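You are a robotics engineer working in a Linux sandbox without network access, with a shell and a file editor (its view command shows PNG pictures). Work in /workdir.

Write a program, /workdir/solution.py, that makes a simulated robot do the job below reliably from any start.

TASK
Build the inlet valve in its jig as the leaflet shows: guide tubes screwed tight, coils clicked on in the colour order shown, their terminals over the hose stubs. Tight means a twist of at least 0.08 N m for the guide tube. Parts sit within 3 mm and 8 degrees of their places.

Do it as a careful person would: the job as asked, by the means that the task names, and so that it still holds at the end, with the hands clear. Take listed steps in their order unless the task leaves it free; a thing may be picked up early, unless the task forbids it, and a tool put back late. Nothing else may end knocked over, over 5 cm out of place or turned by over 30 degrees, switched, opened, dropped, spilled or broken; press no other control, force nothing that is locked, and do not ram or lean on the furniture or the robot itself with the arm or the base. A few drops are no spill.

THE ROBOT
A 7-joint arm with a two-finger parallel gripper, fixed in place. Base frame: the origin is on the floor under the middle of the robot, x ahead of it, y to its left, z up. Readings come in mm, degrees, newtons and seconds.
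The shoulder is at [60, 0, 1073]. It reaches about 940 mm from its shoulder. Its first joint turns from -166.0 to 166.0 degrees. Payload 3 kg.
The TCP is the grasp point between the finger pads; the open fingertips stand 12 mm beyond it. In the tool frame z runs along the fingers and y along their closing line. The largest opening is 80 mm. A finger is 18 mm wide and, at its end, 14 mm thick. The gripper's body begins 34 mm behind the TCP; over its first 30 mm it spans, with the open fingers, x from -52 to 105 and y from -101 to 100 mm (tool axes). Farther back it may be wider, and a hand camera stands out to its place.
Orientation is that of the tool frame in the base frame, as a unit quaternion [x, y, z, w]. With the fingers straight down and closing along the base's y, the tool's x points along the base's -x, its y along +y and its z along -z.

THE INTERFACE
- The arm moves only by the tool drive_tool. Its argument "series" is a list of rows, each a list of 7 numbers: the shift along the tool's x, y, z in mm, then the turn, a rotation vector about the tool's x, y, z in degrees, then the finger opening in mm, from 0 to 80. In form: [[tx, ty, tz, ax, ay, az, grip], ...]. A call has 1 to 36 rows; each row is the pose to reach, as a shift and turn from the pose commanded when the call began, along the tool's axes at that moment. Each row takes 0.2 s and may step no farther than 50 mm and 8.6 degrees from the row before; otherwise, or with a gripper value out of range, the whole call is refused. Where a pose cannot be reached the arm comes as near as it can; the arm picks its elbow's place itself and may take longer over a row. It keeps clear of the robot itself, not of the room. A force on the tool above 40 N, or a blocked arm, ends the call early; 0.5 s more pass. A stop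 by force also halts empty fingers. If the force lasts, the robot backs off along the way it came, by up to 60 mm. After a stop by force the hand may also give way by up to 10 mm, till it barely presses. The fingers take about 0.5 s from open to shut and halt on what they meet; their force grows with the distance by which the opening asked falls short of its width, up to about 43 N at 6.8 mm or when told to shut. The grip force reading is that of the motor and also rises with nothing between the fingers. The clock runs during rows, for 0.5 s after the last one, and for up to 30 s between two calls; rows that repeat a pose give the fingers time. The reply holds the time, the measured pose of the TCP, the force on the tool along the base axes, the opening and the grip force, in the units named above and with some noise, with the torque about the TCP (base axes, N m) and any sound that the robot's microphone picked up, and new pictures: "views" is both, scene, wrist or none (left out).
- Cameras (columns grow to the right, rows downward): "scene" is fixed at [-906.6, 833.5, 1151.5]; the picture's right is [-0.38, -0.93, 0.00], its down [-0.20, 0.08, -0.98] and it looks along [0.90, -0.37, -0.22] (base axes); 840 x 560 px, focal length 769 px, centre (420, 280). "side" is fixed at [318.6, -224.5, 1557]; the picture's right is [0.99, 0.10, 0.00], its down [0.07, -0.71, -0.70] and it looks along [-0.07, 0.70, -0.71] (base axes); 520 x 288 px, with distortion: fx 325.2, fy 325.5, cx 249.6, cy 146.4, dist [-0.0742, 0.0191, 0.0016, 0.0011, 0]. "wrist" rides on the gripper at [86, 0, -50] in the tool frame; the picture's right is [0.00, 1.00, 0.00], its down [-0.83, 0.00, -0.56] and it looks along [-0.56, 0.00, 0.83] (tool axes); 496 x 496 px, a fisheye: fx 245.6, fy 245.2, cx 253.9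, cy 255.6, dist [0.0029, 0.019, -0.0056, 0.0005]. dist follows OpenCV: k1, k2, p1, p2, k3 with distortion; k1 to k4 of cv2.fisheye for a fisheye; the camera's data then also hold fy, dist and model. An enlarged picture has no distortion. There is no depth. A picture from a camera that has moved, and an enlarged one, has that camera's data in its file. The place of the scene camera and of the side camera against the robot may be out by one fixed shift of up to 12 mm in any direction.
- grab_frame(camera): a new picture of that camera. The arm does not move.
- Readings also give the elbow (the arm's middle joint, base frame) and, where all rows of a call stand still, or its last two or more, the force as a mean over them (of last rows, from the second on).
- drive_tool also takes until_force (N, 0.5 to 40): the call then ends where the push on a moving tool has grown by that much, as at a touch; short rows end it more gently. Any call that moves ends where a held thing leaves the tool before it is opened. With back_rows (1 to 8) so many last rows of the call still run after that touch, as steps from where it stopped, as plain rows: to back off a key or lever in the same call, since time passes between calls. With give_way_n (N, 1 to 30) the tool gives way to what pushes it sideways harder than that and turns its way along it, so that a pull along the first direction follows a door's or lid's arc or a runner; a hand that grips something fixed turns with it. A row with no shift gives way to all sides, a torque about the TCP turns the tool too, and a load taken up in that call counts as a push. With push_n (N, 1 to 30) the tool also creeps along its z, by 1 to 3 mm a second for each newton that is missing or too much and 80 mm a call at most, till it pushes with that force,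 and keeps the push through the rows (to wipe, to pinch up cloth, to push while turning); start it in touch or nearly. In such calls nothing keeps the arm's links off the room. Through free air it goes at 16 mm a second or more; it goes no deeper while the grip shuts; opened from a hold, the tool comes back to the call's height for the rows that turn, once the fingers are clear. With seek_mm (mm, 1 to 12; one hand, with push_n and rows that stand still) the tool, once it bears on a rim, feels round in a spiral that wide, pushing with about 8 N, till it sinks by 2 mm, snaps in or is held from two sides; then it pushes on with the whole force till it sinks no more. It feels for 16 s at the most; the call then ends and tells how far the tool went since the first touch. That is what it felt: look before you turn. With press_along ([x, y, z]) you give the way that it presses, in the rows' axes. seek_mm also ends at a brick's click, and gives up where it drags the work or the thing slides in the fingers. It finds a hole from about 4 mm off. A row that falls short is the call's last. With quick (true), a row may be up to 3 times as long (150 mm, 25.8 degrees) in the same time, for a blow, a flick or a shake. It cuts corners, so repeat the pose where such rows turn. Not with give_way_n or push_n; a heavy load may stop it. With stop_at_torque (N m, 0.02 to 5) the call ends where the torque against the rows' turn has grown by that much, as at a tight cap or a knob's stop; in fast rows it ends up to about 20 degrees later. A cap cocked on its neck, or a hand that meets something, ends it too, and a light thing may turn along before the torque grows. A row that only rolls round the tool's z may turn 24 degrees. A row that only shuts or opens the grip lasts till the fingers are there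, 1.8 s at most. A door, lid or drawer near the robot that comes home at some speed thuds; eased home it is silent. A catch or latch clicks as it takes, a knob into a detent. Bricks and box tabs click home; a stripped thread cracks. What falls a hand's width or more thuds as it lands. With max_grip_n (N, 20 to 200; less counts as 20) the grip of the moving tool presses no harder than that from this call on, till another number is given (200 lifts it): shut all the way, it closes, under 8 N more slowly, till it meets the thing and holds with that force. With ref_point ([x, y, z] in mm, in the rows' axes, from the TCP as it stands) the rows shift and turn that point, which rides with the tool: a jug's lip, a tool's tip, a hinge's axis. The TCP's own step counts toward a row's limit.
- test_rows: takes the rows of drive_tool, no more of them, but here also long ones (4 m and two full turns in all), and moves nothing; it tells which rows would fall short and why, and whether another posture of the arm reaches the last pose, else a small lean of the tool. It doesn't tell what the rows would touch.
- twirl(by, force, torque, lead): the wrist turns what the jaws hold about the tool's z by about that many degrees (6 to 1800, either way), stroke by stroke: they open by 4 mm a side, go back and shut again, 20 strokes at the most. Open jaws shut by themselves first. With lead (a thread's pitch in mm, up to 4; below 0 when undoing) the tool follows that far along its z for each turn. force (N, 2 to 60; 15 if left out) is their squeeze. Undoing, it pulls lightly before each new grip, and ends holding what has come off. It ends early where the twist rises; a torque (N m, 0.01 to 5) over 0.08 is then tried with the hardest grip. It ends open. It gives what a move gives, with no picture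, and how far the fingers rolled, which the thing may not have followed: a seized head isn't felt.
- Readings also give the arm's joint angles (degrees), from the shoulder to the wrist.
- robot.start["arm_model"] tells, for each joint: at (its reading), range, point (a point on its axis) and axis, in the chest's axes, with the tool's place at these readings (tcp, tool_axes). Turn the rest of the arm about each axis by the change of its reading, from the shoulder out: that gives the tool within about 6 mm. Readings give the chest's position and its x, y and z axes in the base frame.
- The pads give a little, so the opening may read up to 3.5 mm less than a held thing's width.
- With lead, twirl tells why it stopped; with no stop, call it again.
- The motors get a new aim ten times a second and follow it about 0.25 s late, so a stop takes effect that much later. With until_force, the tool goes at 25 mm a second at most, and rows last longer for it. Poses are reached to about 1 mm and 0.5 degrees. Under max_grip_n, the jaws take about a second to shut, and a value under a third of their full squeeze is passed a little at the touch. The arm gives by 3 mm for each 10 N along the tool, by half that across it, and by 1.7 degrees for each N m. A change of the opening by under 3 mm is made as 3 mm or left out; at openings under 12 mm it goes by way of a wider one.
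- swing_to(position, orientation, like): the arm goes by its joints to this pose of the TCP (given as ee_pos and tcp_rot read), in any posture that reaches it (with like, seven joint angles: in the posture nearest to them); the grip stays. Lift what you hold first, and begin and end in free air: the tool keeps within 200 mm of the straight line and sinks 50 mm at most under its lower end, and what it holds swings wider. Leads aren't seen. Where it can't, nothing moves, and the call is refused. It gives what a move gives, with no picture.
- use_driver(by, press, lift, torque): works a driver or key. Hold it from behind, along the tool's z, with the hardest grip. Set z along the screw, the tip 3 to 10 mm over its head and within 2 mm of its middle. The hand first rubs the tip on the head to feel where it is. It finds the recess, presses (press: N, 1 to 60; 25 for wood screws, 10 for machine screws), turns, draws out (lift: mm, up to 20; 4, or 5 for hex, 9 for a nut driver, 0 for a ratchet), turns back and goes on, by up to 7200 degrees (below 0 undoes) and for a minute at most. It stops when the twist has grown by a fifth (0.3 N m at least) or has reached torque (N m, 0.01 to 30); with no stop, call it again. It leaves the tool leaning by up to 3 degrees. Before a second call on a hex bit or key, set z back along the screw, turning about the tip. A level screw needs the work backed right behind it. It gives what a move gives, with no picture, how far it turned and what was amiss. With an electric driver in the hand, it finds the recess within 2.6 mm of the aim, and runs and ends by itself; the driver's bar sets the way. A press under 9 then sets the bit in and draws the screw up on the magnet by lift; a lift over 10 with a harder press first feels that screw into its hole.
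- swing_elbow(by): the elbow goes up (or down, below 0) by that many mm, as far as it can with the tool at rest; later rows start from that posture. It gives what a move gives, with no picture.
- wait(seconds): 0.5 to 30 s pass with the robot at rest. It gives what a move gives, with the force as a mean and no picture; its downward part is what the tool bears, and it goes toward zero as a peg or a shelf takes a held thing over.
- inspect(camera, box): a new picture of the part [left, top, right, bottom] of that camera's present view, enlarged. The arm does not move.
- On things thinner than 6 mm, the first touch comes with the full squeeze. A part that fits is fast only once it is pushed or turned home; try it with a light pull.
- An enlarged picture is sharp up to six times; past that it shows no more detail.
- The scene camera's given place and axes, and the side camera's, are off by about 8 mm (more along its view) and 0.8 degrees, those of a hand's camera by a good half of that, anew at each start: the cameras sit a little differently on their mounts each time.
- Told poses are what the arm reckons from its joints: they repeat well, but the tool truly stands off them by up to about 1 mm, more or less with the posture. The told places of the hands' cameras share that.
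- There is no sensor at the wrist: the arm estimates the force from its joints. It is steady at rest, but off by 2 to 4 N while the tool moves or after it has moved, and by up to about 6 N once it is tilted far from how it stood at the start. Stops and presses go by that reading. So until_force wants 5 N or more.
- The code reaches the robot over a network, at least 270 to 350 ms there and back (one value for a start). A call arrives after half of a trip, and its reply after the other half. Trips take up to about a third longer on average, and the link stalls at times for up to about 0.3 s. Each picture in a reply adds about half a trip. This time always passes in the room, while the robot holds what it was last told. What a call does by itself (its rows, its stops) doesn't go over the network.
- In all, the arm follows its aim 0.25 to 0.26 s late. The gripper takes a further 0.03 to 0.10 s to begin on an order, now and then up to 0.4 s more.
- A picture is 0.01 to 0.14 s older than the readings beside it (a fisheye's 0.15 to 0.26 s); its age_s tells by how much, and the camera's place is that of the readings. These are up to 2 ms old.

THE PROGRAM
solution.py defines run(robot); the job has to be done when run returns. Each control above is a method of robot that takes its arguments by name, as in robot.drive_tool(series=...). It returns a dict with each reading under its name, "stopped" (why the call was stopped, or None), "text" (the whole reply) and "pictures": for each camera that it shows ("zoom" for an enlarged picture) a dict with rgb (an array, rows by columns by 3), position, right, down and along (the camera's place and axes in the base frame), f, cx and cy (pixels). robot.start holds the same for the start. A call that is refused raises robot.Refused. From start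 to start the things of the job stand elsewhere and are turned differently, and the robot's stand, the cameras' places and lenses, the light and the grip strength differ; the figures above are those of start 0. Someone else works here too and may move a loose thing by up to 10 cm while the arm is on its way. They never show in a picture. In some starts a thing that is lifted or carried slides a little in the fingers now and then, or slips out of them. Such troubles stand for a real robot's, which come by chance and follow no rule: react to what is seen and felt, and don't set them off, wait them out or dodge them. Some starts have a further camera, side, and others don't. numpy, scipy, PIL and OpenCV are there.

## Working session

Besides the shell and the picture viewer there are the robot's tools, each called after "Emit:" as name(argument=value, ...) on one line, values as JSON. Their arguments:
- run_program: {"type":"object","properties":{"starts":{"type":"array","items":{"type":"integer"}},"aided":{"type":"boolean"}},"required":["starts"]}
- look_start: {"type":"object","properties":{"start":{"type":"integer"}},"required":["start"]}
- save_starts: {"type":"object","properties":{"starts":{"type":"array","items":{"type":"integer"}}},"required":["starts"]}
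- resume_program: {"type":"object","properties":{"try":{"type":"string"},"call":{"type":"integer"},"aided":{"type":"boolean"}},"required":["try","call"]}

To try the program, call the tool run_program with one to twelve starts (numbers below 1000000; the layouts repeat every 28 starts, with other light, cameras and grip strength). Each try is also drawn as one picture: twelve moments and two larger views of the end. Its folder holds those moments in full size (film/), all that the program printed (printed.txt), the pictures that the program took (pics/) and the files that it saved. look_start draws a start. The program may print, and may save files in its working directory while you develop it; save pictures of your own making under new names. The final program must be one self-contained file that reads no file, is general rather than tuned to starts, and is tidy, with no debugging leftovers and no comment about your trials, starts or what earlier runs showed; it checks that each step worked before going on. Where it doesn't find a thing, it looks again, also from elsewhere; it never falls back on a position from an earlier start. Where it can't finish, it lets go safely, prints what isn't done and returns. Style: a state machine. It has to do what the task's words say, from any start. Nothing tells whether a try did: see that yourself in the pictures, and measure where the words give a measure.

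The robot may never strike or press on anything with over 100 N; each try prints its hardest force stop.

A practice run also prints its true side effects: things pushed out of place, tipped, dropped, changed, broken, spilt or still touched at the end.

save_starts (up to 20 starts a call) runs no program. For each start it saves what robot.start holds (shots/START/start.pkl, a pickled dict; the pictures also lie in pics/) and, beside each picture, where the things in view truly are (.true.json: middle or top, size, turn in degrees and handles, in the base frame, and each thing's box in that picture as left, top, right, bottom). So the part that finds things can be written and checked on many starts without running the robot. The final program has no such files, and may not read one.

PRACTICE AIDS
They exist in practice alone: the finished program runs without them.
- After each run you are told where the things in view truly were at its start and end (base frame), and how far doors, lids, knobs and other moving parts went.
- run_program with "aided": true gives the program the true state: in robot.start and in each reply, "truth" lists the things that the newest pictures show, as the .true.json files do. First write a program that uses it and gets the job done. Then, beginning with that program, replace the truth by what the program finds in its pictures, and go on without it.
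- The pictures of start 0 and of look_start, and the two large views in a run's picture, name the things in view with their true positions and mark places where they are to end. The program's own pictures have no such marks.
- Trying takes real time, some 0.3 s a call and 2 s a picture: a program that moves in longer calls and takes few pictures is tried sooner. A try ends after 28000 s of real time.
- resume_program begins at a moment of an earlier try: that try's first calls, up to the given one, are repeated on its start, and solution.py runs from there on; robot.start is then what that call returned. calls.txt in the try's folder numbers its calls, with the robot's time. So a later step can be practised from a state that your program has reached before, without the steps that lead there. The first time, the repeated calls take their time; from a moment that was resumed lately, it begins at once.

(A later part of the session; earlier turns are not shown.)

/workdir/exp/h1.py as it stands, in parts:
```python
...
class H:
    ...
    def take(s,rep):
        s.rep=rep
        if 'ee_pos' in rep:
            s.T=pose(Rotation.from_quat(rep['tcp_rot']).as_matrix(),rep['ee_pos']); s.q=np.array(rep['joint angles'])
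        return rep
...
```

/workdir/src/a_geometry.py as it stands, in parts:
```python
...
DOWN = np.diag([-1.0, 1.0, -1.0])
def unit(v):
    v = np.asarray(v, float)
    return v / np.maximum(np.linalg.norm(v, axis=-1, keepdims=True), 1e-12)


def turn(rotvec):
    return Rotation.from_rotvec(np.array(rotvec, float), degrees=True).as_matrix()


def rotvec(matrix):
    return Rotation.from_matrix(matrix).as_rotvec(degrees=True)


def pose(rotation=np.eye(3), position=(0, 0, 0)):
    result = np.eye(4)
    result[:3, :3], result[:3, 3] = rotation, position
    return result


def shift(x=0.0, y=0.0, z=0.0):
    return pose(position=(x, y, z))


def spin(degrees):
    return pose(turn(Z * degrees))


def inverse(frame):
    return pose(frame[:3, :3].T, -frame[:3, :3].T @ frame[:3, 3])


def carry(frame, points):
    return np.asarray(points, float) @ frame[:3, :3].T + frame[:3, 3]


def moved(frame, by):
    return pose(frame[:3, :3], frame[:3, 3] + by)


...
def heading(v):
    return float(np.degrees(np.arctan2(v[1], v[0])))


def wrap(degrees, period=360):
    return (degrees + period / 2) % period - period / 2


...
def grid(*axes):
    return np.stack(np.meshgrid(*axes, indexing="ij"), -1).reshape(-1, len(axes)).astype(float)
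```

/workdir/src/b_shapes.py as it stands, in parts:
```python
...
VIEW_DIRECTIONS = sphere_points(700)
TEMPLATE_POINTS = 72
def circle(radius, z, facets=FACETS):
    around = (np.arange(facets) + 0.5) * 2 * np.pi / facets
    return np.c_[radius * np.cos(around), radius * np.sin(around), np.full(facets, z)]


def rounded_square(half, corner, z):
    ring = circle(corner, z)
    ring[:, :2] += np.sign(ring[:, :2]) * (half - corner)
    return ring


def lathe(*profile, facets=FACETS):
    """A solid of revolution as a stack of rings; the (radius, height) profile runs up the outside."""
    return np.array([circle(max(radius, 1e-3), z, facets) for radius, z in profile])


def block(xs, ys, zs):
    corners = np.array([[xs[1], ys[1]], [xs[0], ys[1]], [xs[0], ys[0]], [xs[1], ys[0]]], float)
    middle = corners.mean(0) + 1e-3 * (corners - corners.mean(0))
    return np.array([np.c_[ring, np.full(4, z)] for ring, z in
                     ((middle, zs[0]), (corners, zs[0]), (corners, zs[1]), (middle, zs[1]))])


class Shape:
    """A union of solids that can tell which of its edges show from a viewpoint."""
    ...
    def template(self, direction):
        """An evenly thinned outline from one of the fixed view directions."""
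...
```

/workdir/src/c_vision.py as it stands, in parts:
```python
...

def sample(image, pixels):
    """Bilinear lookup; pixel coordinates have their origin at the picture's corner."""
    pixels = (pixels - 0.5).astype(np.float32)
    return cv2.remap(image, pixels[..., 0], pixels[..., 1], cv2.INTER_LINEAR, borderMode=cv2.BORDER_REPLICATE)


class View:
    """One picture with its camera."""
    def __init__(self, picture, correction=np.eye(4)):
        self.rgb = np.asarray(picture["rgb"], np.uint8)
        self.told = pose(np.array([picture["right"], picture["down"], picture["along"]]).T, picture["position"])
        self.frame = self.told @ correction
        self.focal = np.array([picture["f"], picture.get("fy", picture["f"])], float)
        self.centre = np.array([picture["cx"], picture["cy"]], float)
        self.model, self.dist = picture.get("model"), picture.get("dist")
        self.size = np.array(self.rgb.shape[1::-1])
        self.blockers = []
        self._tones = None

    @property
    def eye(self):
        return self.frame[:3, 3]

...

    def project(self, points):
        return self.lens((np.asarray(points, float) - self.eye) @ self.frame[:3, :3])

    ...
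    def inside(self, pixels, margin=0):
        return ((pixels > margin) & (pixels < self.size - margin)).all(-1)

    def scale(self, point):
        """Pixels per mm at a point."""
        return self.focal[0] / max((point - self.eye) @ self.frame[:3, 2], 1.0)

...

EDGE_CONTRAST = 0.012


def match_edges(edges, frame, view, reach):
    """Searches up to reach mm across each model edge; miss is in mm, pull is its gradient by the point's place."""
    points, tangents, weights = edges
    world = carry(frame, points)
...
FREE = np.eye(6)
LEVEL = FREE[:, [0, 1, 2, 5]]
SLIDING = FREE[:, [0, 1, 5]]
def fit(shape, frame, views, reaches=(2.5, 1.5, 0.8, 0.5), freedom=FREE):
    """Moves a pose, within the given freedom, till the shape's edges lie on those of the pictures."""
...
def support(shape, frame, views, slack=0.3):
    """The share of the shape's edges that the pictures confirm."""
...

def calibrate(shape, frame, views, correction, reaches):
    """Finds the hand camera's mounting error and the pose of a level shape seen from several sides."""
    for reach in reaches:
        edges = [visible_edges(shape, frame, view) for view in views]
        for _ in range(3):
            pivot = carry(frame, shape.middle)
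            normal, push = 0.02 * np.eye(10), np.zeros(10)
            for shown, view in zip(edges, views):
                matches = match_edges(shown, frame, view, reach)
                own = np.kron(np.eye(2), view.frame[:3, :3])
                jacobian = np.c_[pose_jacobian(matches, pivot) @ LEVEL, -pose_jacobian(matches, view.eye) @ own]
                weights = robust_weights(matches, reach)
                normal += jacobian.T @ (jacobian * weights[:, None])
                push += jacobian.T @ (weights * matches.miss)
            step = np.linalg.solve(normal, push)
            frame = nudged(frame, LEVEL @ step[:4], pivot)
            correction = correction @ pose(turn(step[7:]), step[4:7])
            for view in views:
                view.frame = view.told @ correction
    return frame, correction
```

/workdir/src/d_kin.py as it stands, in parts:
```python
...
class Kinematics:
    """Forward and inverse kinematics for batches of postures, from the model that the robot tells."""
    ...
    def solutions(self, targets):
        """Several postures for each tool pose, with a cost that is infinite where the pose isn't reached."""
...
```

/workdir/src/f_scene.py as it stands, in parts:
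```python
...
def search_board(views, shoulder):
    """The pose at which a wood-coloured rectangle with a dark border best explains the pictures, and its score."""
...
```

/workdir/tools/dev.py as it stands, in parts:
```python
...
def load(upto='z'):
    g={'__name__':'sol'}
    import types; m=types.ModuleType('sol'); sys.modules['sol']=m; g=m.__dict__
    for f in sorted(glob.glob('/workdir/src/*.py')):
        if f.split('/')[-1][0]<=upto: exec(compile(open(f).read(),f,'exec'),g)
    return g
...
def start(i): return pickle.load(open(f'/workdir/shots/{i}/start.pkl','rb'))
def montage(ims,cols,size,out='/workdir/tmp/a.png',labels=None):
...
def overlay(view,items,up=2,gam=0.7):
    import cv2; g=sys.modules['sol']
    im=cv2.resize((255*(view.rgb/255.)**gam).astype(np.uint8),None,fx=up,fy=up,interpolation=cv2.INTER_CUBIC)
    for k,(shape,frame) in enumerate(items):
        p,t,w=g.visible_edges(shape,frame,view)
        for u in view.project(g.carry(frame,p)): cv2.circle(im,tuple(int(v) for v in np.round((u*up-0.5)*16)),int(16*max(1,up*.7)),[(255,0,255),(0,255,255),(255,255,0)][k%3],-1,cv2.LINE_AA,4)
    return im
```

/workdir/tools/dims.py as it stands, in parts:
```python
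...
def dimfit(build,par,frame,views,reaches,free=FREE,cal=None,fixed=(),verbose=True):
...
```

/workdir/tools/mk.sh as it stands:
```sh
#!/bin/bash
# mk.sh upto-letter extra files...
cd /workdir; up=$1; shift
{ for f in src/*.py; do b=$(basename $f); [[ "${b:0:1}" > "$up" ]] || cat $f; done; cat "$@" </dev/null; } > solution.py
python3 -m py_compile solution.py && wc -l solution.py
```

View /workdir/tmp/a.png

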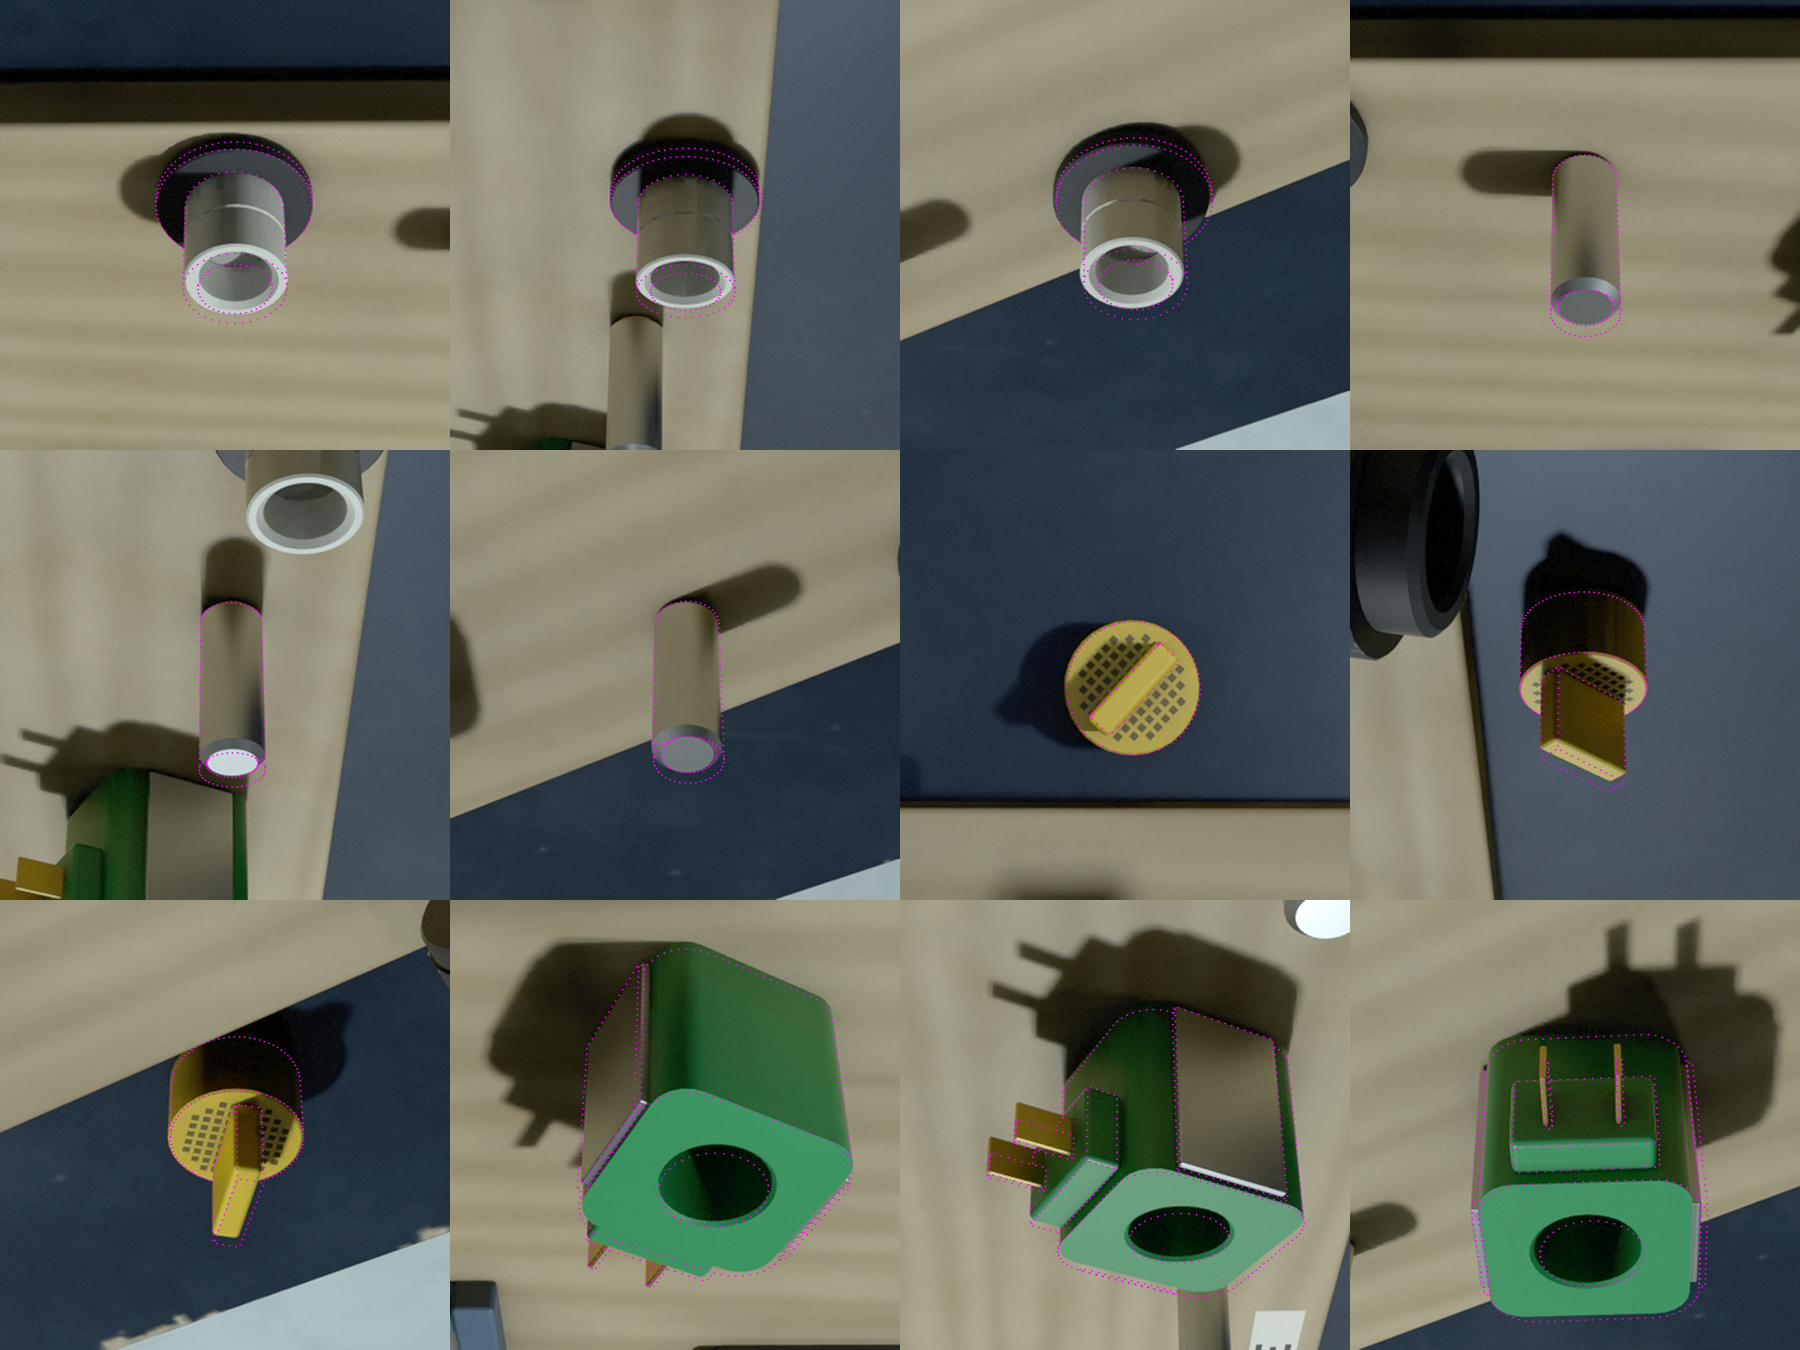

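```bash
cd /workdir; python3 - <<'E'
s=open('src/c_vision.py').read()
s=s.replace('''        self.blockers = []
        self._tones = None
''','''        self.blockers = []
        self._tones = None
        self._responses = {}
''')
s=s.replace('''    def project(self, points):
''','''    def responses(self, shrink, spread):
        """For each of eight edge directions, how near each pixel of the shrunk picture is to such an edge."""
        if (shrink, spread) not in self._responses:
            dx, dy = (cv2.Sobel(self.tones, -1, *order, scale=1 / 8) for order in ((1, 0), (0, 1)))
            xx, yy, xy = (cv2.blur((a * b).mean(2), (3, 3)) for a, b in ((dx, dx), (dy, dy), (dx, dy)))
            power, direction = np.hypot(xx - yy, 2 * xy), np.arctan2(2 * xy, xx - yy) * 4 / np.pi
            crest = power > 0.8 * cv2.blur(power, (7, 7))
            strength = crest * power / (power + (1.5 * EDGE_CONTRAST) ** 2)
            disc = cv2.getStructuringElement(cv2.MORPH_ELLIPSE, (2 * spread + 1,) * 2)
            layers = []
            for k in range(8):
                layer = strength * np.clip(1.6 - np.abs(wrap(direction - k, 8)), 0, 1).astype(np.float32)
                layer = cv2.GaussianBlur(cv2.dilate(layer, disc), (0, 0), 0.7 * spread)
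                layers.append(np.pad(layer[shrink // 2::shrink, shrink // 2::shrink], RESPONSE_BORDER,
                                     constant_values=0.15))
            self._responses[shrink, spread] = (255 * np.array(layers)).astype(np.uint8)
        return self._responses[shrink, spread]

    def project(self, points):
''')
s=s.replace('''

EDGE_CONTRAST = 0.012

''','''

''')
s=s.replace('''

def sample(image''','''
EDGE_CONTRAST = 0.012
RESPONSE_BORDER = 100


def sample(image''')
s=s.replace('''def calibrate(''','''def scan(shape, rotations, middles, offsets, views, tolerance):
    """Scores each rotation, with the shape's middle at its given place plus each offset, against the pictures."""
    scores = np.zeros((len(rotations), len(offsets)), np.float32)
    centre = middles.mean(0)
    for view in views:
        spread = max(1, round(tolerance * view.scale(centre)))
        shrink = max(1, round(spread / 2))
        maps = view.responses(shrink, spread)
        height, width = maps.shape[1:]
        directions = (unit(view.eye - centre) @ rotations @ VIEW_DIRECTIONS.T).argmax(1)
        points, tangents = np.stack([shape.template(k) for k in directions], 1)
        world = (points - shape.middle) @ rotations.transpose(0, 2, 1) + middles[:, None]
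        pixels = view.project(world)
        along = view.project(world + 0.1 * tangents @ rotations.transpose(0, 2, 1)) - pixels
        layer = np.round(np.arctan2(-along[..., 0], along[..., 1]) * 8 / np.pi).astype(int) % 8
        slides = np.round((view.project(centre + offsets) - view.project(centre)) / shrink).astype(int)
        slides = np.clip(slides, -RESPONSE_BORDER // 2, RESPONSE_BORDER // 2)
        cells = np.clip((pixels / shrink).astype(int) + RESPONSE_BORDER, RESPONSE_BORDER // 2,
                        np.array([width, height]) - 1 - RESPONSE_BORDER // 2)
        starts = ((layer * height + cells[..., 1]) * width + cells[..., 0]).astype(np.int32)
        steps, back = np.unique((slides[:, 1] * width + slides[:, 0]).astype(np.int32), return_inverse=True)
        chunk = max(1, 30000 // len(steps))
        for k in range(0, len(rotations), chunk):
            sums = maps.ravel().take(starts[k:k + chunk, :, None] + steps).sum(1, dtype=np.uint16)
            scores[k:k + chunk] += sums[:, back]
    return scores / (255 * TEMPLATE_POINTS * len(views))


def best_poses(shape, rotations, middles, offsets, scores, count):
    """The highest scoring poses of a scan that differ clearly from each other."""
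    poses = []
    scores = scores.copy()
    for _ in range(count):
        r, o = np.unravel_index(scores.argmax(), scores.shape)
        if scores[r, o] > 0:
            poses.append(pose(rotations[r], middles[r] + offsets[o] - rotations[r] @ shape.middle))
        alike = np.einsum("nij,ij->n", rotations, rotations[r]) > 2.8
        scores[np.ix_(alike, np.linalg.norm(offsets - offsets[o], axis=1) < 4.5)] = 0
    return poses


def calibrate(''')
open('src/c_vision.py','w').write(s)
E
cat > tmp/t6.py <<'E'
exec(open('tools/dims.py').read())
log=pickle.load(open('runs/006_start2/log.pkl','rb'))
c=pickle.load(open('tmp/cal6.pkl','rb'))
ims=[]
def part(tag,build,par,frame,free=FREE,fixed=(),show=2):
    views=[View(e['pic'],c) for e in log if e['tag']==tag]
    frame=fit(build(**par),frame,views,(2,2,1.5),free)
    S,f,_=dimfit(build,par,frame,views,[1.2,1,1,.7,.7,.5,.5,.4,.4,.4],free,fixed=fixed)
    ims.extend(overlay(v,[(S,f)]) for v in views[-show:])
zb=754.7
def dia(r1,z1,r2,h,r3,r4,fl): return Shape(lathe((0,0),(r1,0),(r1,z1),(r2,z1),(r2,h),(r4,h),(r3,h-.9),(r3,fl),(0,fl)))
part('dia',dia,dict(r1=12,z1=3,r2=7.5,h=19,r3=5.4,r4=6.2,fl=10),shift(384,290,zb),LEVEL[:,:2])
def plu(r,h,c,r2): return Shape(lathe((0,0),(r2,0),(r,c),(r,h-c),(r2,h),(0,h)))
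part('plu',plu,dict(r=5,h=28,c=1,r2=4),shift(393,335,zb),LEVEL[:,:2],show=1)
def stra(r,z1,a,b,h): return Shape(lathe((0,0),(r,0),(r,z1),(0,z1)),block((-a,a),(-b,b),(z1,h)))
part('stra',stra,dict(r=10,z1=13,a=7,b=2,h=27),shift(353,161,zb-14)@spin(-42),SLIDING)
def coil(hw,cr,h,hr,yx,yy,y0,y1,bx,by,b0,b1,tx,ty,t0,t1):
    core=np.array([circle(hr,h),circle(hr,0),rounded_square(hw,cr,0),rounded_square(hw,cr,h),circle(hr,h),circle(hr,h-.01)])
    return Shape(core,*(block(sorted((s*hw,s*yx)),(-yy,yy),(y0,y1)) for s in(-1,1)),block((-bx,bx),(-by,-hw),(b0,b1)),*(block((s*tx-.4,s*tx+.4),(-ty,-by),(t0,t1)) for s in(-1,1)))
part('coil',coil,dict(hw=15.5,cr=6,h=31,hr=7.5,yx=16.5,yy=9,y0=.5,y1=30.5,bx=10,by=20.5,b0=16,b1=29,tx=5,ty=29.5,t0=19.5,t1=26),shift(408.3,400.6,zb)@spin(62),SLIDING,show=3)
def tube(r0,r1,z1,r2,z2,r3,z3,r4,h,r5,ri): return Shape(lathe((0,15),(ri,15),(ri,1),(ri+1,0),(r0,0),(r1,1),(r1,z1),(r2,z1),(r2,z2),(r3,z2),(r3,z3),(r4,z3),(r4,h-1.7),(r5,h),(0,h)))
par=dict(r0=11,r1=12,z1=8,r2=15.3,z2=17.5,r3=14.5,z3=20,r4=7.2,h=54,r5=5.5,ri=8)
S=tube(**par); views=[View(e['pic'],c) for e in log if e['tag']=='tube']
R=np.array([turn(Z*y)@turn(Y*102) for y in range(0,360,10)]); mid=np.tile([472,4,767.5],(len(R),1)); off=grid(*[np.arange(-6,7,1.5)]*2,[0])
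t=time.time(); sc=scan(S,R,mid,off,views,1.0); print(time.time()-t,sc.max(1)); f=best_poses(S,R,mid,off,sc,3)[0]
part('tube',tube,par,f,show=4)
montage(ims,4,450)
E
python3 tmp/t6.py
```

```text
{'r1': 11.94, 'z1': 3.34, 'r2': 7.41, 'h': 18.66, 'r3': 5.27, 'r4': 6.18, 'fl': 10.81} 
  pose [384.17 290.07 754.7 ] [0. 0. 0.]  support [0.76 0.85 0.83 0.59]
{'r': 4.97, 'h': 27.67, 'c': 1.08, 'r2': 3.95} 
  pose [393.26 335.07 754.7 ] [0. 0. 0.]  support [0.7  0.9  0.88 0.65]
{'r': 10.07, 'z1': 13.29, 'a': 6.93, 'b': 2.01, 'h': 26.27} 
  pose [353.   161.51 740.7 ] [  0.     0.   -43.54]  support [0.55 0.74 0.75]
{'hw': 15.21, 'cr': 6.33, 'h': 30.8, 'hr': 7.82, 'yx': 16.47, 'yy': 8.83, 'y0': 1.18, 'y1': 30.01, 'bx': 9.83, 'by': 20.56, 'b0': 16.25, 'b1': 28.95, 'tx': 4.99, 'ty': 29.64, 't0': 19.32, 't1': 26.09} 
  pose [408.22 401.01 754.7 ] [ 0.    0.   62.18]  support [0.74 0.7  0.73 0.62]
0.40459585189819336 [0.4  0.4  0.38 0.39 0.38 0.39 0.4  0.4  0.4  0.42 0.44 0.44 0.44 0.43 0.43 0.45 0.47 0.5  0.55 0.67 0.86 0.75 0.59 0.51 0.45 0.4  0.41 0.4  0.37 0.34 0.36 0.38 0.4
 0.42 0.4  0.41]
{'r0': 11.01, 'r1': 11.99, 'z1': 7.73, 'r2': 15.27, 'z2': 16.87, 'r3': 14.38, 'z3': 19.54, 'r4': 7.31, 'h': 54.43, 'r5': 5.72, 'ri': 8.07} 
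  pose [497.21  14.04 773.14] [ 127.61   22.07 -102.44]  support [0.7  0.72 0.63 0.7  0.65]
```

View /workdir/tmp/a.png

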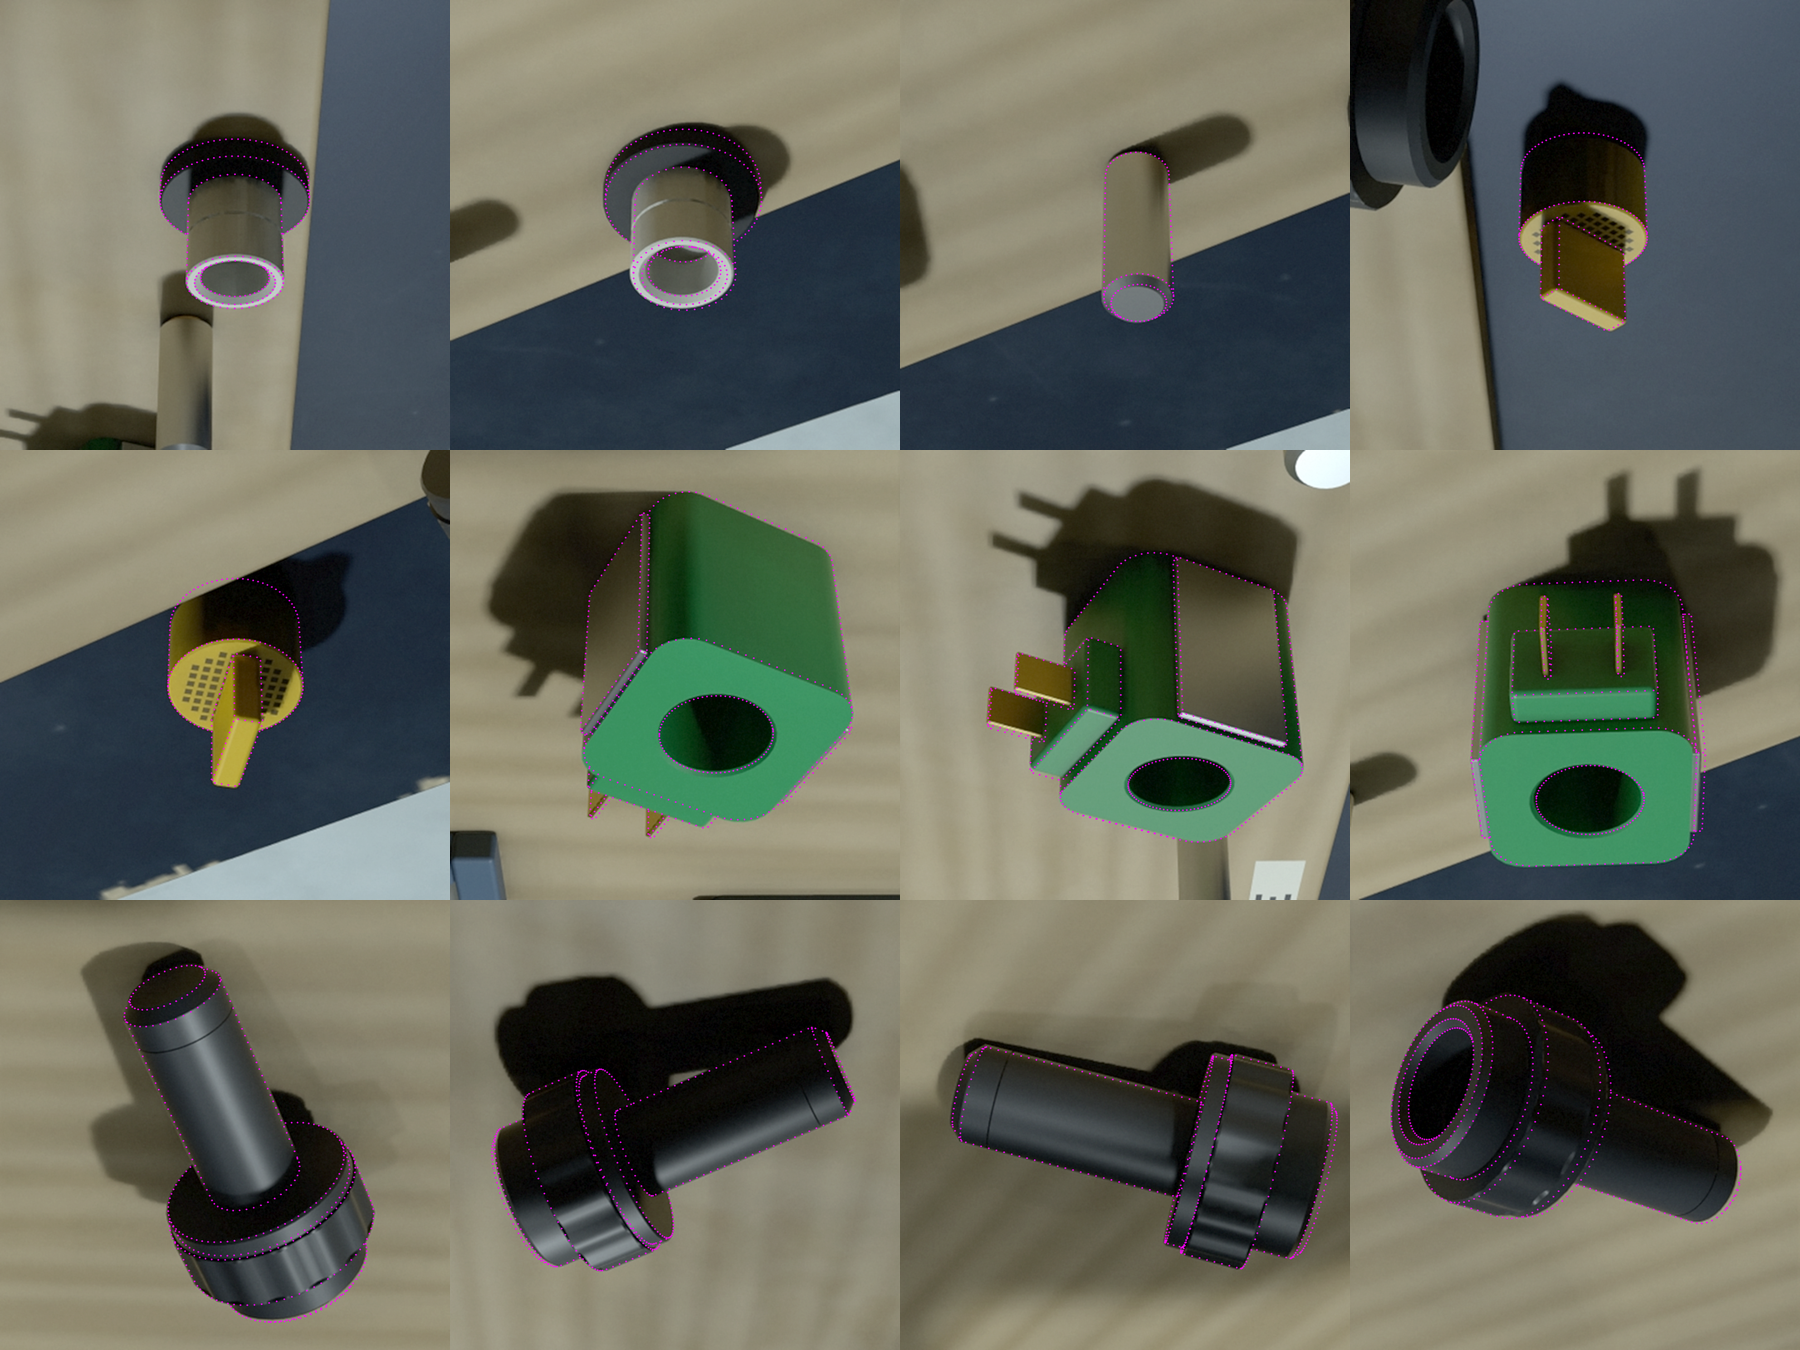

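```bash
cd /workdir/src; cat > e_models.py <<'E'
# ---------------------------------------------------------------------------------------------------------------------
# The things of the job. The board's frame has its origin in the middle of its top, x away from the inlet and y away
# from the hose stubs; the valve body shares it. A part's frame has its origin under its middle and z up when fitted.
# ---------------------------------------------------------------------------------------------------------------------

BOARD_HALF = np.array([350.0, 130.0])
BOARD_THICKNESS = 14.0
BOARD = Shape(block((-350, 350), (-130, 130), (-0.1, 0)), step=6)

INLET_X, SEAT_XS = -75.0, (-25.0, 25.0, 75.0)
SEAT_RIM, SEAT_FLOOR, INLET_RIM = 34.0, 23.7, 47.4


def valve_body():
    seat = lathe((0, 2), (16, 2), (16, SEAT_RIM), (12.45, SEAT_RIM), (12.45, SEAT_FLOOR), (1.7, SEAT_FLOOR),
                 (1.7, SEAT_FLOOR - 0.3), (0, SEAT_FLOOR - 0.3))
    inlet = lathe((0, 2), (14.9, 2), (14.9, 27.4), (13.2, 27.4), (13.2, INLET_RIM), (10.2, INLET_RIM), (10.2, 33),
                  (0, 33))
    stub = carry(pose(turn(X * 90), (0, 0, 12.2)),
                 lathe((0, 14), (5.5, 14), (5.5, 35.4), (6.5, 35.4), (5.5, 42.4), (0, 42.4), facets=20))
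    pipe = carry(pose(turn(Y * 90), (0, 0, 12.5)), lathe((0, -75), (10.1, -75), (10.1, 75), (0, 75), facets=20))
    return Shape(block((-105, 105), (-24.8, 24.8), (0, 2.2)), pipe, carry(shift(INLET_X), inlet),
                 *(carry(shift(x), solid) for x in SEAT_XS for solid in (seat, stub)))


def coil_shape():
    core = np.array([circle(7.7, 31), circle(7.7, 0), rounded_square(15.25, 6.3, 0), rounded_square(15.25, 6.3, 31),
                     circle(7.7, 31), circle(7.7, 30.99)])
    yoke = [block(xs, (-8.9, 8.9), (1.2, 30.2)) for xs in ((-16.5, -15.25), (15.25, 16.5))]
    terminals = [block((x - 0.4, x + 0.4), (-29.6, -20.5), (19.6, 26.3)) for x in (-5, 5)]
    return Shape(core, block((-9.9, 9.9), (-20.5, -15.25), (16.5, 29.2)), *yoke, *terminals)


BODY = valve_body()
STRAINER = Shape(lathe((0, 0), (10, 0), (10, 13.5), (0, 13.5)), block((-7, 7), (-2, 2), (13.5, 26.6)))
DIAPHRAGM = Shape(lathe((0, 0), (12, 0), (12, 3.5), (7.45, 3.5), (7.45, 19), (6.2, 19), (5.3, 18.1), (5.3, 11),
                        (0, 11)))
PLUNGER = Shape(lathe((0, 0), (3.95, 0), (5, 1.1), (5, 26.9), (3.95, 28), (0, 28)))
TUBE = Shape(lathe((0, 15), (8, 15), (8, 1), (9, 0), (11, 0), (12, 1), (12, 7.7), (15.3, 7.7), (15.3, 16.9),
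                   (14.4, 16.9), (14.4, 19.5), (7.3, 19.5), (7.3, 52.7), (5.7, 54.4), (0, 54.4)))
COIL = coil_shape()

LEAFLET_SIZE, LEAFLET_LEAN = np.array([420.0, 297.0]), 63.0
LEAFLET = Shape(block((-210, 210), (0, 297), (-0.1, 0)), step=6)


E
cat > h_hand.py <<'E'
# ---------------------------------------------------------------------------------------------------------------------
# The robot
# ---------------------------------------------------------------------------------------------------------------------

CAMERA_LEAN = 34.19
MOUNT = pose(turn(Y * -CAMERA_LEAN) @ turn(Z * 90), (86.0, 0.0, -50.2))
OPEN = 80.0


class Trouble(Exception):
    """A step did not work."""


def finger_blockers(opening):
    """The hand as the hand camera sees it."""
    fingers = [block((-9.5, 9.5), sorted((side * (opening / 2 + a), side * (opening / 2 + b))), zs)
               for side in (-1, 1) for a, b, zs in ((-0.5, 15, (-6, 12.5)), (7, 21, (-16, -6)), (9, 26, (-34, -16)))]
    return Shape(*fingers, block((-21, 21), (-102, 102), (-90, -33)), step=100)


class Hand:
    """The robot's controls, with all poses in the frame of the hand camera's pictures."""

    def __init__(self, robot):
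        self.robot = robot
        self.kinematics = Kinematics(robot.start)
        self.lens = View(robot.start["pictures"]["wrist"])
        self.correction = np.eye(4)
        self.biases = [np.zeros(3)]
        self.grip = OPEN
        self.read(robot.start)

    @property
    def bias(self):
        """The steady difference between the tool's place in the pictures and in the readings."""
        return np.mean(self.biases[1:][-20:] or self.biases, 0)

    @property
    def camera(self):
        return MOUNT @ self.correction

    def read(self, reply):
        self.reply = reply
        self.reading = np.array(reply["ee_pos"], float)
        self.tool = pose(Rotation.from_quat(reply["tcp_rot"]).as_matrix(), self.reading + self.bias)
        self.posture = np.array(reply["joint angles"], float)
        self.opening = reply["opening"]
        self.force = np.array(reply["ft_force"], float)
        self.stopped = reply["stopped"]
        return reply

    def look(self, point, radius):
        """An enlarged hand-camera picture that spans the given radius around a point."""
        lens = self.lens
        lens.frame = self.tool @ self.camera
        half = lens.focal[0] * np.arctan2(radius, np.linalg.norm(point - lens.eye))
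        half = np.clip(half, lens.size.max() / 12, lens.size.min() / 2)
        middle = np.clip(lens.project(point), half, lens.size - half)
        reply = self.robot.inspect(camera="wrist", box=[*(middle - half).tolist(), *(middle + half).tolist()])
        view = View(reply["pictures"]["zoom"], self.correction)
        told = view.told @ inverse(MOUNT)
        self.tool = pose(Rotation.from_matrix(told[:3, :3]).as_matrix(), told[:3, 3])
        if self.reading is not None:
            self.biases.append(self.tool[:3, 3] - self.reading)
            self.reading = None
        view.blockers = [(finger_blockers(self.opening), self.tool)]
        return view

    def aimed(self, point, distance, yaw, pitch):
        """The tool pose whose camera looks at a point, toward the yaw's heading and pitched up from straight down."""
        rotation = turn(Z * yaw) @ turn(Y * (CAMERA_LEAN - pitch)) @ DOWN
        return pose(rotation, point - rotation @ (self.camera[:3, 3] + distance * self.camera[:3, 2]))

    def swing(self, tool, posture):
        """Goes by the joints; tells whether the robot took the order."""
        try:
            self.read(self.robot.swing_to(position=(tool[:3, 3] - self.bias).tolist(), like=posture.tolist(),
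                                          orientation=Rotation.from_matrix(tool[:3, :3]).as_quat().tolist()))
        except self.robot.Refused:
            return False
        return True

    def glide(self, tool, step=30.0, rest=0, **options):
        """Goes in a straight line, in rows of at most step mm, and then rests for some rows."""
        change = inverse(self.tool) @ tool
        row = np.r_[change[:3, 3], rotvec(change[:3, :3])]
        count = int(np.clip(np.ceil(max(np.linalg.norm(row[:3]) / step, np.linalg.norm(row[3:]) / 6)), 1, 36 - rest))
        rows = [[*(row * min(k, count) / count).tolist(), float(self.grip)] for k in range(1, count + rest + 1)]
        return self.read(self.robot.drive_tool(series=rows, **options))

    def set_grip(self, opening, rows=1, **options):
        self.grip = float(np.clip(opening, 0, OPEN))
        return self.read(self.robot.drive_tool(series=[[0.0] * 6 + [self.grip]] * rows, **options))


E
cat >> f_scene.py <<'E'
def settle_board(board, view):
    """The board's pose, kept level, from a picture that shows most of it."""
    yaws = np.array([turn(Z * yaw) @ board[:3, :3] for yaw in np.arange(-6, 6.1, 1.5)])
    best = (-1.0, board)
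    for rise in range(-48, 49, 8):
        middles = np.tile(board[:3, 3] + Z * rise, (len(yaws), 1))
        offsets = grid(np.arange(-60, 61, 4), np.arange(-60, 61, 4), [0])
        scores = scan(BOARD, yaws, middles, offsets, [view], 4.0)
        if scores.max() > best[0]:
            best = (scores.max(), best_poses(BOARD, yaws, middles, offsets, scores, 1)[0])
    return fit(BOARD, best[1], [view], (8, 5, 3), LEVEL)


def locate_body(guess, views, doubt):
    """The valve body's level pose within doubt mm of a guess, and its support."""
    yaws = np.array([turn(Z * yaw) @ guess[:3, :3] for yaw in (-1.5, 0, 1.5)])
    sight = unit(carry(guess, BODY.middle) - views[0].eye)
    middles = np.array([carry(guess, BODY.middle) + sight * depth for depth in np.linspace(-doubt, doubt, 5)])
    yaws, middles = np.repeat(yaws, len(middles), 0), np.tile(middles, (len(yaws), 1))
    steps = np.arange(-doubt, doubt + 0.1, 1.2)
    offsets = grid(steps, steps, [0]) @ views[0].frame[:3, :3].T
    scores = scan(BODY, yaws, middles, offsets, views, 0.8)
    fits = [fit(BODY, frame, views, (2, 1.2, 0.8), LEVEL) for frame in
            best_poses(BODY, yaws, middles, offsets, scores, 2)]
    return max(((frame, support(BODY, frame, views)) for frame in fits), key=lambda found: found[1])


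def leaflet_pose(board, x, y, yaw):
    """The leaflet's frame: its origin in the middle of its lower edge, x along that edge, y up the page."""
    return board @ shift(x, y, -BOARD_THICKNESS) @ spin(yaw) @ pose(turn(X * LEAFLET_LEAN))


def search_leaflet(board, views):
    """The place behind the board at which a pale page with darker surroundings best explains the pictures."""
    page = grid(np.linspace(-198, 198, 12), np.linspace(12, 285, 8), [0])
    page = page[(np.abs(page[:, 0]) > 190) | (np.abs(page[:, 1] - 148) > 130)]
    around = page + np.c_[np.sign(page[:, 0]) * (np.abs(page[:, 0]) > 190),
                          np.sign(page[:, 1] - 148) * (np.abs(page[:, 1] - 148) > 130), page[:, 2]] * 24
    places = grid(np.arange(-220, 221, 8), np.arange(130, 300, 6))
    best = (-np.inf, None)
    pales = [np.log(cv2.GaussianBlur(view.rgb.min(2).astype(np.float32), (0, 0), 1.5) + 25) for view in views]
    for yaw in range(-24, 25, 3):
        slides = np.c_[places, np.zeros(len(places))] @ board[:3, :3].T
        inner, outer = (carry(leaflet_pose(board, 0, 0, yaw), points) + slides[:, None] for points in (page, around))
        score = 0
        for view, pale in zip(views, pales):
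            a, b = view.project(inner), view.project(outer)
            step = np.clip(sample(pale, a) - sample(pale, b), -0.5, 0.5)
            score = score + (step * view.inside(a) * view.inside(b)).mean(1)
        if score.max() > best[0]:
            best = (score.max(), leaflet_pose(board, *places[score.argmax()], yaw))
    return best[1]


E
cd ..; cat > exp/e4.py <<'E'
import pickle,time
np.set_printoptions(precision=2,suppress=True,linewidth=170)
def run(robot):
    h=Hand(robot); K=h.kinematics; log=[]
    def go(T):
        qs,c=K.solutions([T]); c=c[0]+np.abs(qs[0]-h.posture).max(1)/200
        ok=np.isfinite(c.min()) and h.swing(T,qs[0][c.argmin()])
        if not ok: print('NO WAY',T[:3,3])
        return ok
    def look(P,r,tag):
        v=h.look(P,r); log.append(dict(tag=tag,T=h.tool,rgb=cv2.imencode('.png',v.rgb)[1],told=v.told,f=v.focal[0],c=v.centre,opening=h.opening)); return v
    pics=[View(p) for p in robot.start['pictures'].values()]
    B,sc=search_board(pics,K.shoulder); out=heading(B[:3,1])
    go(h.aimed(B[:3,3],400,out,12)); v=look(B[:3,3],520,'board')
    B=settle_board(B,v); print('board',B[:3,3],heading(B[:3,0]),support(BOARD,B,[v],1.5)); out=heading(B[:3,1])
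    v=look(carry(B,BODY.middle),125,'cal'); B,s=locate_body(B,[v],12); print('body',B[:3,3],s)
    views=[v]; fr=[B]
    go(h.aimed(carry(B,[0,260,130]),430,out,52)); v=look(carry(B,[0,250,110]),420,'leaf')
    L=search_leaflet(B,[v,pics[0]]); L=fit(LEAFLET,L,[v],(14,10,6,4,2)); print('leaf',(inverse(B)@L)[:3,3],rotvec((inverse(B)@L)[:3,:3]),support(LEAFLET,L,[v],1.5))
    look(carry(L,[157,70,0]),70,'panel')
    for yaw,pitch,d in ((0,55,270),(0,34,220),(0,2,230),(75,30,230),(160,28,230)):
        if go(h.aimed(carry(B,BODY.middle),d,out+yaw,pitch)):
            v=look(carry(B,BODY.middle),115,'cal'); f,s=locate_body(B,[v],12); print('body',f[:3,3],s); views.append(v); fr.append(f)
    A=np.concatenate([np.c_[np.eye(3),-v.told[:3,:3]] for v in views]); x=np.linalg.lstsq(A,np.concatenate([f[:3,3] for f in fr]),rcond=None)[0]
    h.correction=shift(*x[3:]); B=pose(fr[2][:3,:3],x[:3])
    for v in views: v.frame=v.told@h.correction
    B,h.correction=calibrate(BODY,B,views,h.correction,(3,2,1.2,.8,.5))
    print('cal',x[3:],h.correction[:3,3],rotvec(h.correction[:3,:3]),'B',B[:3,3]-h.bias,heading(B[:3,0]),'bias',h.bias,np.array([support(BODY,B,[v]) for v in views]))
    for u in (230,0,-230):
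        for back in (0,60,120,180):
            T=h.aimed(carry(B,[u,40,0]),340,out,14); T=moved(T,-back*unit((T[:3,3]-K.shoulder)*[1,1,0]))
            if go(T): break
        for x in (-330,-110,110,330):
            if abs(x-u)<345:
                for y in (-100,100): look(carry(B,[x,y,0]),125,f'survey{u}')
    pickle.dump(dict(log=log,B=B,L=L,correction=h.correction,bias=h.bias),open('log.pkl','wb'))
E
tools/mk.sh h exp/e4.py
```

```text
889 solution.py
```

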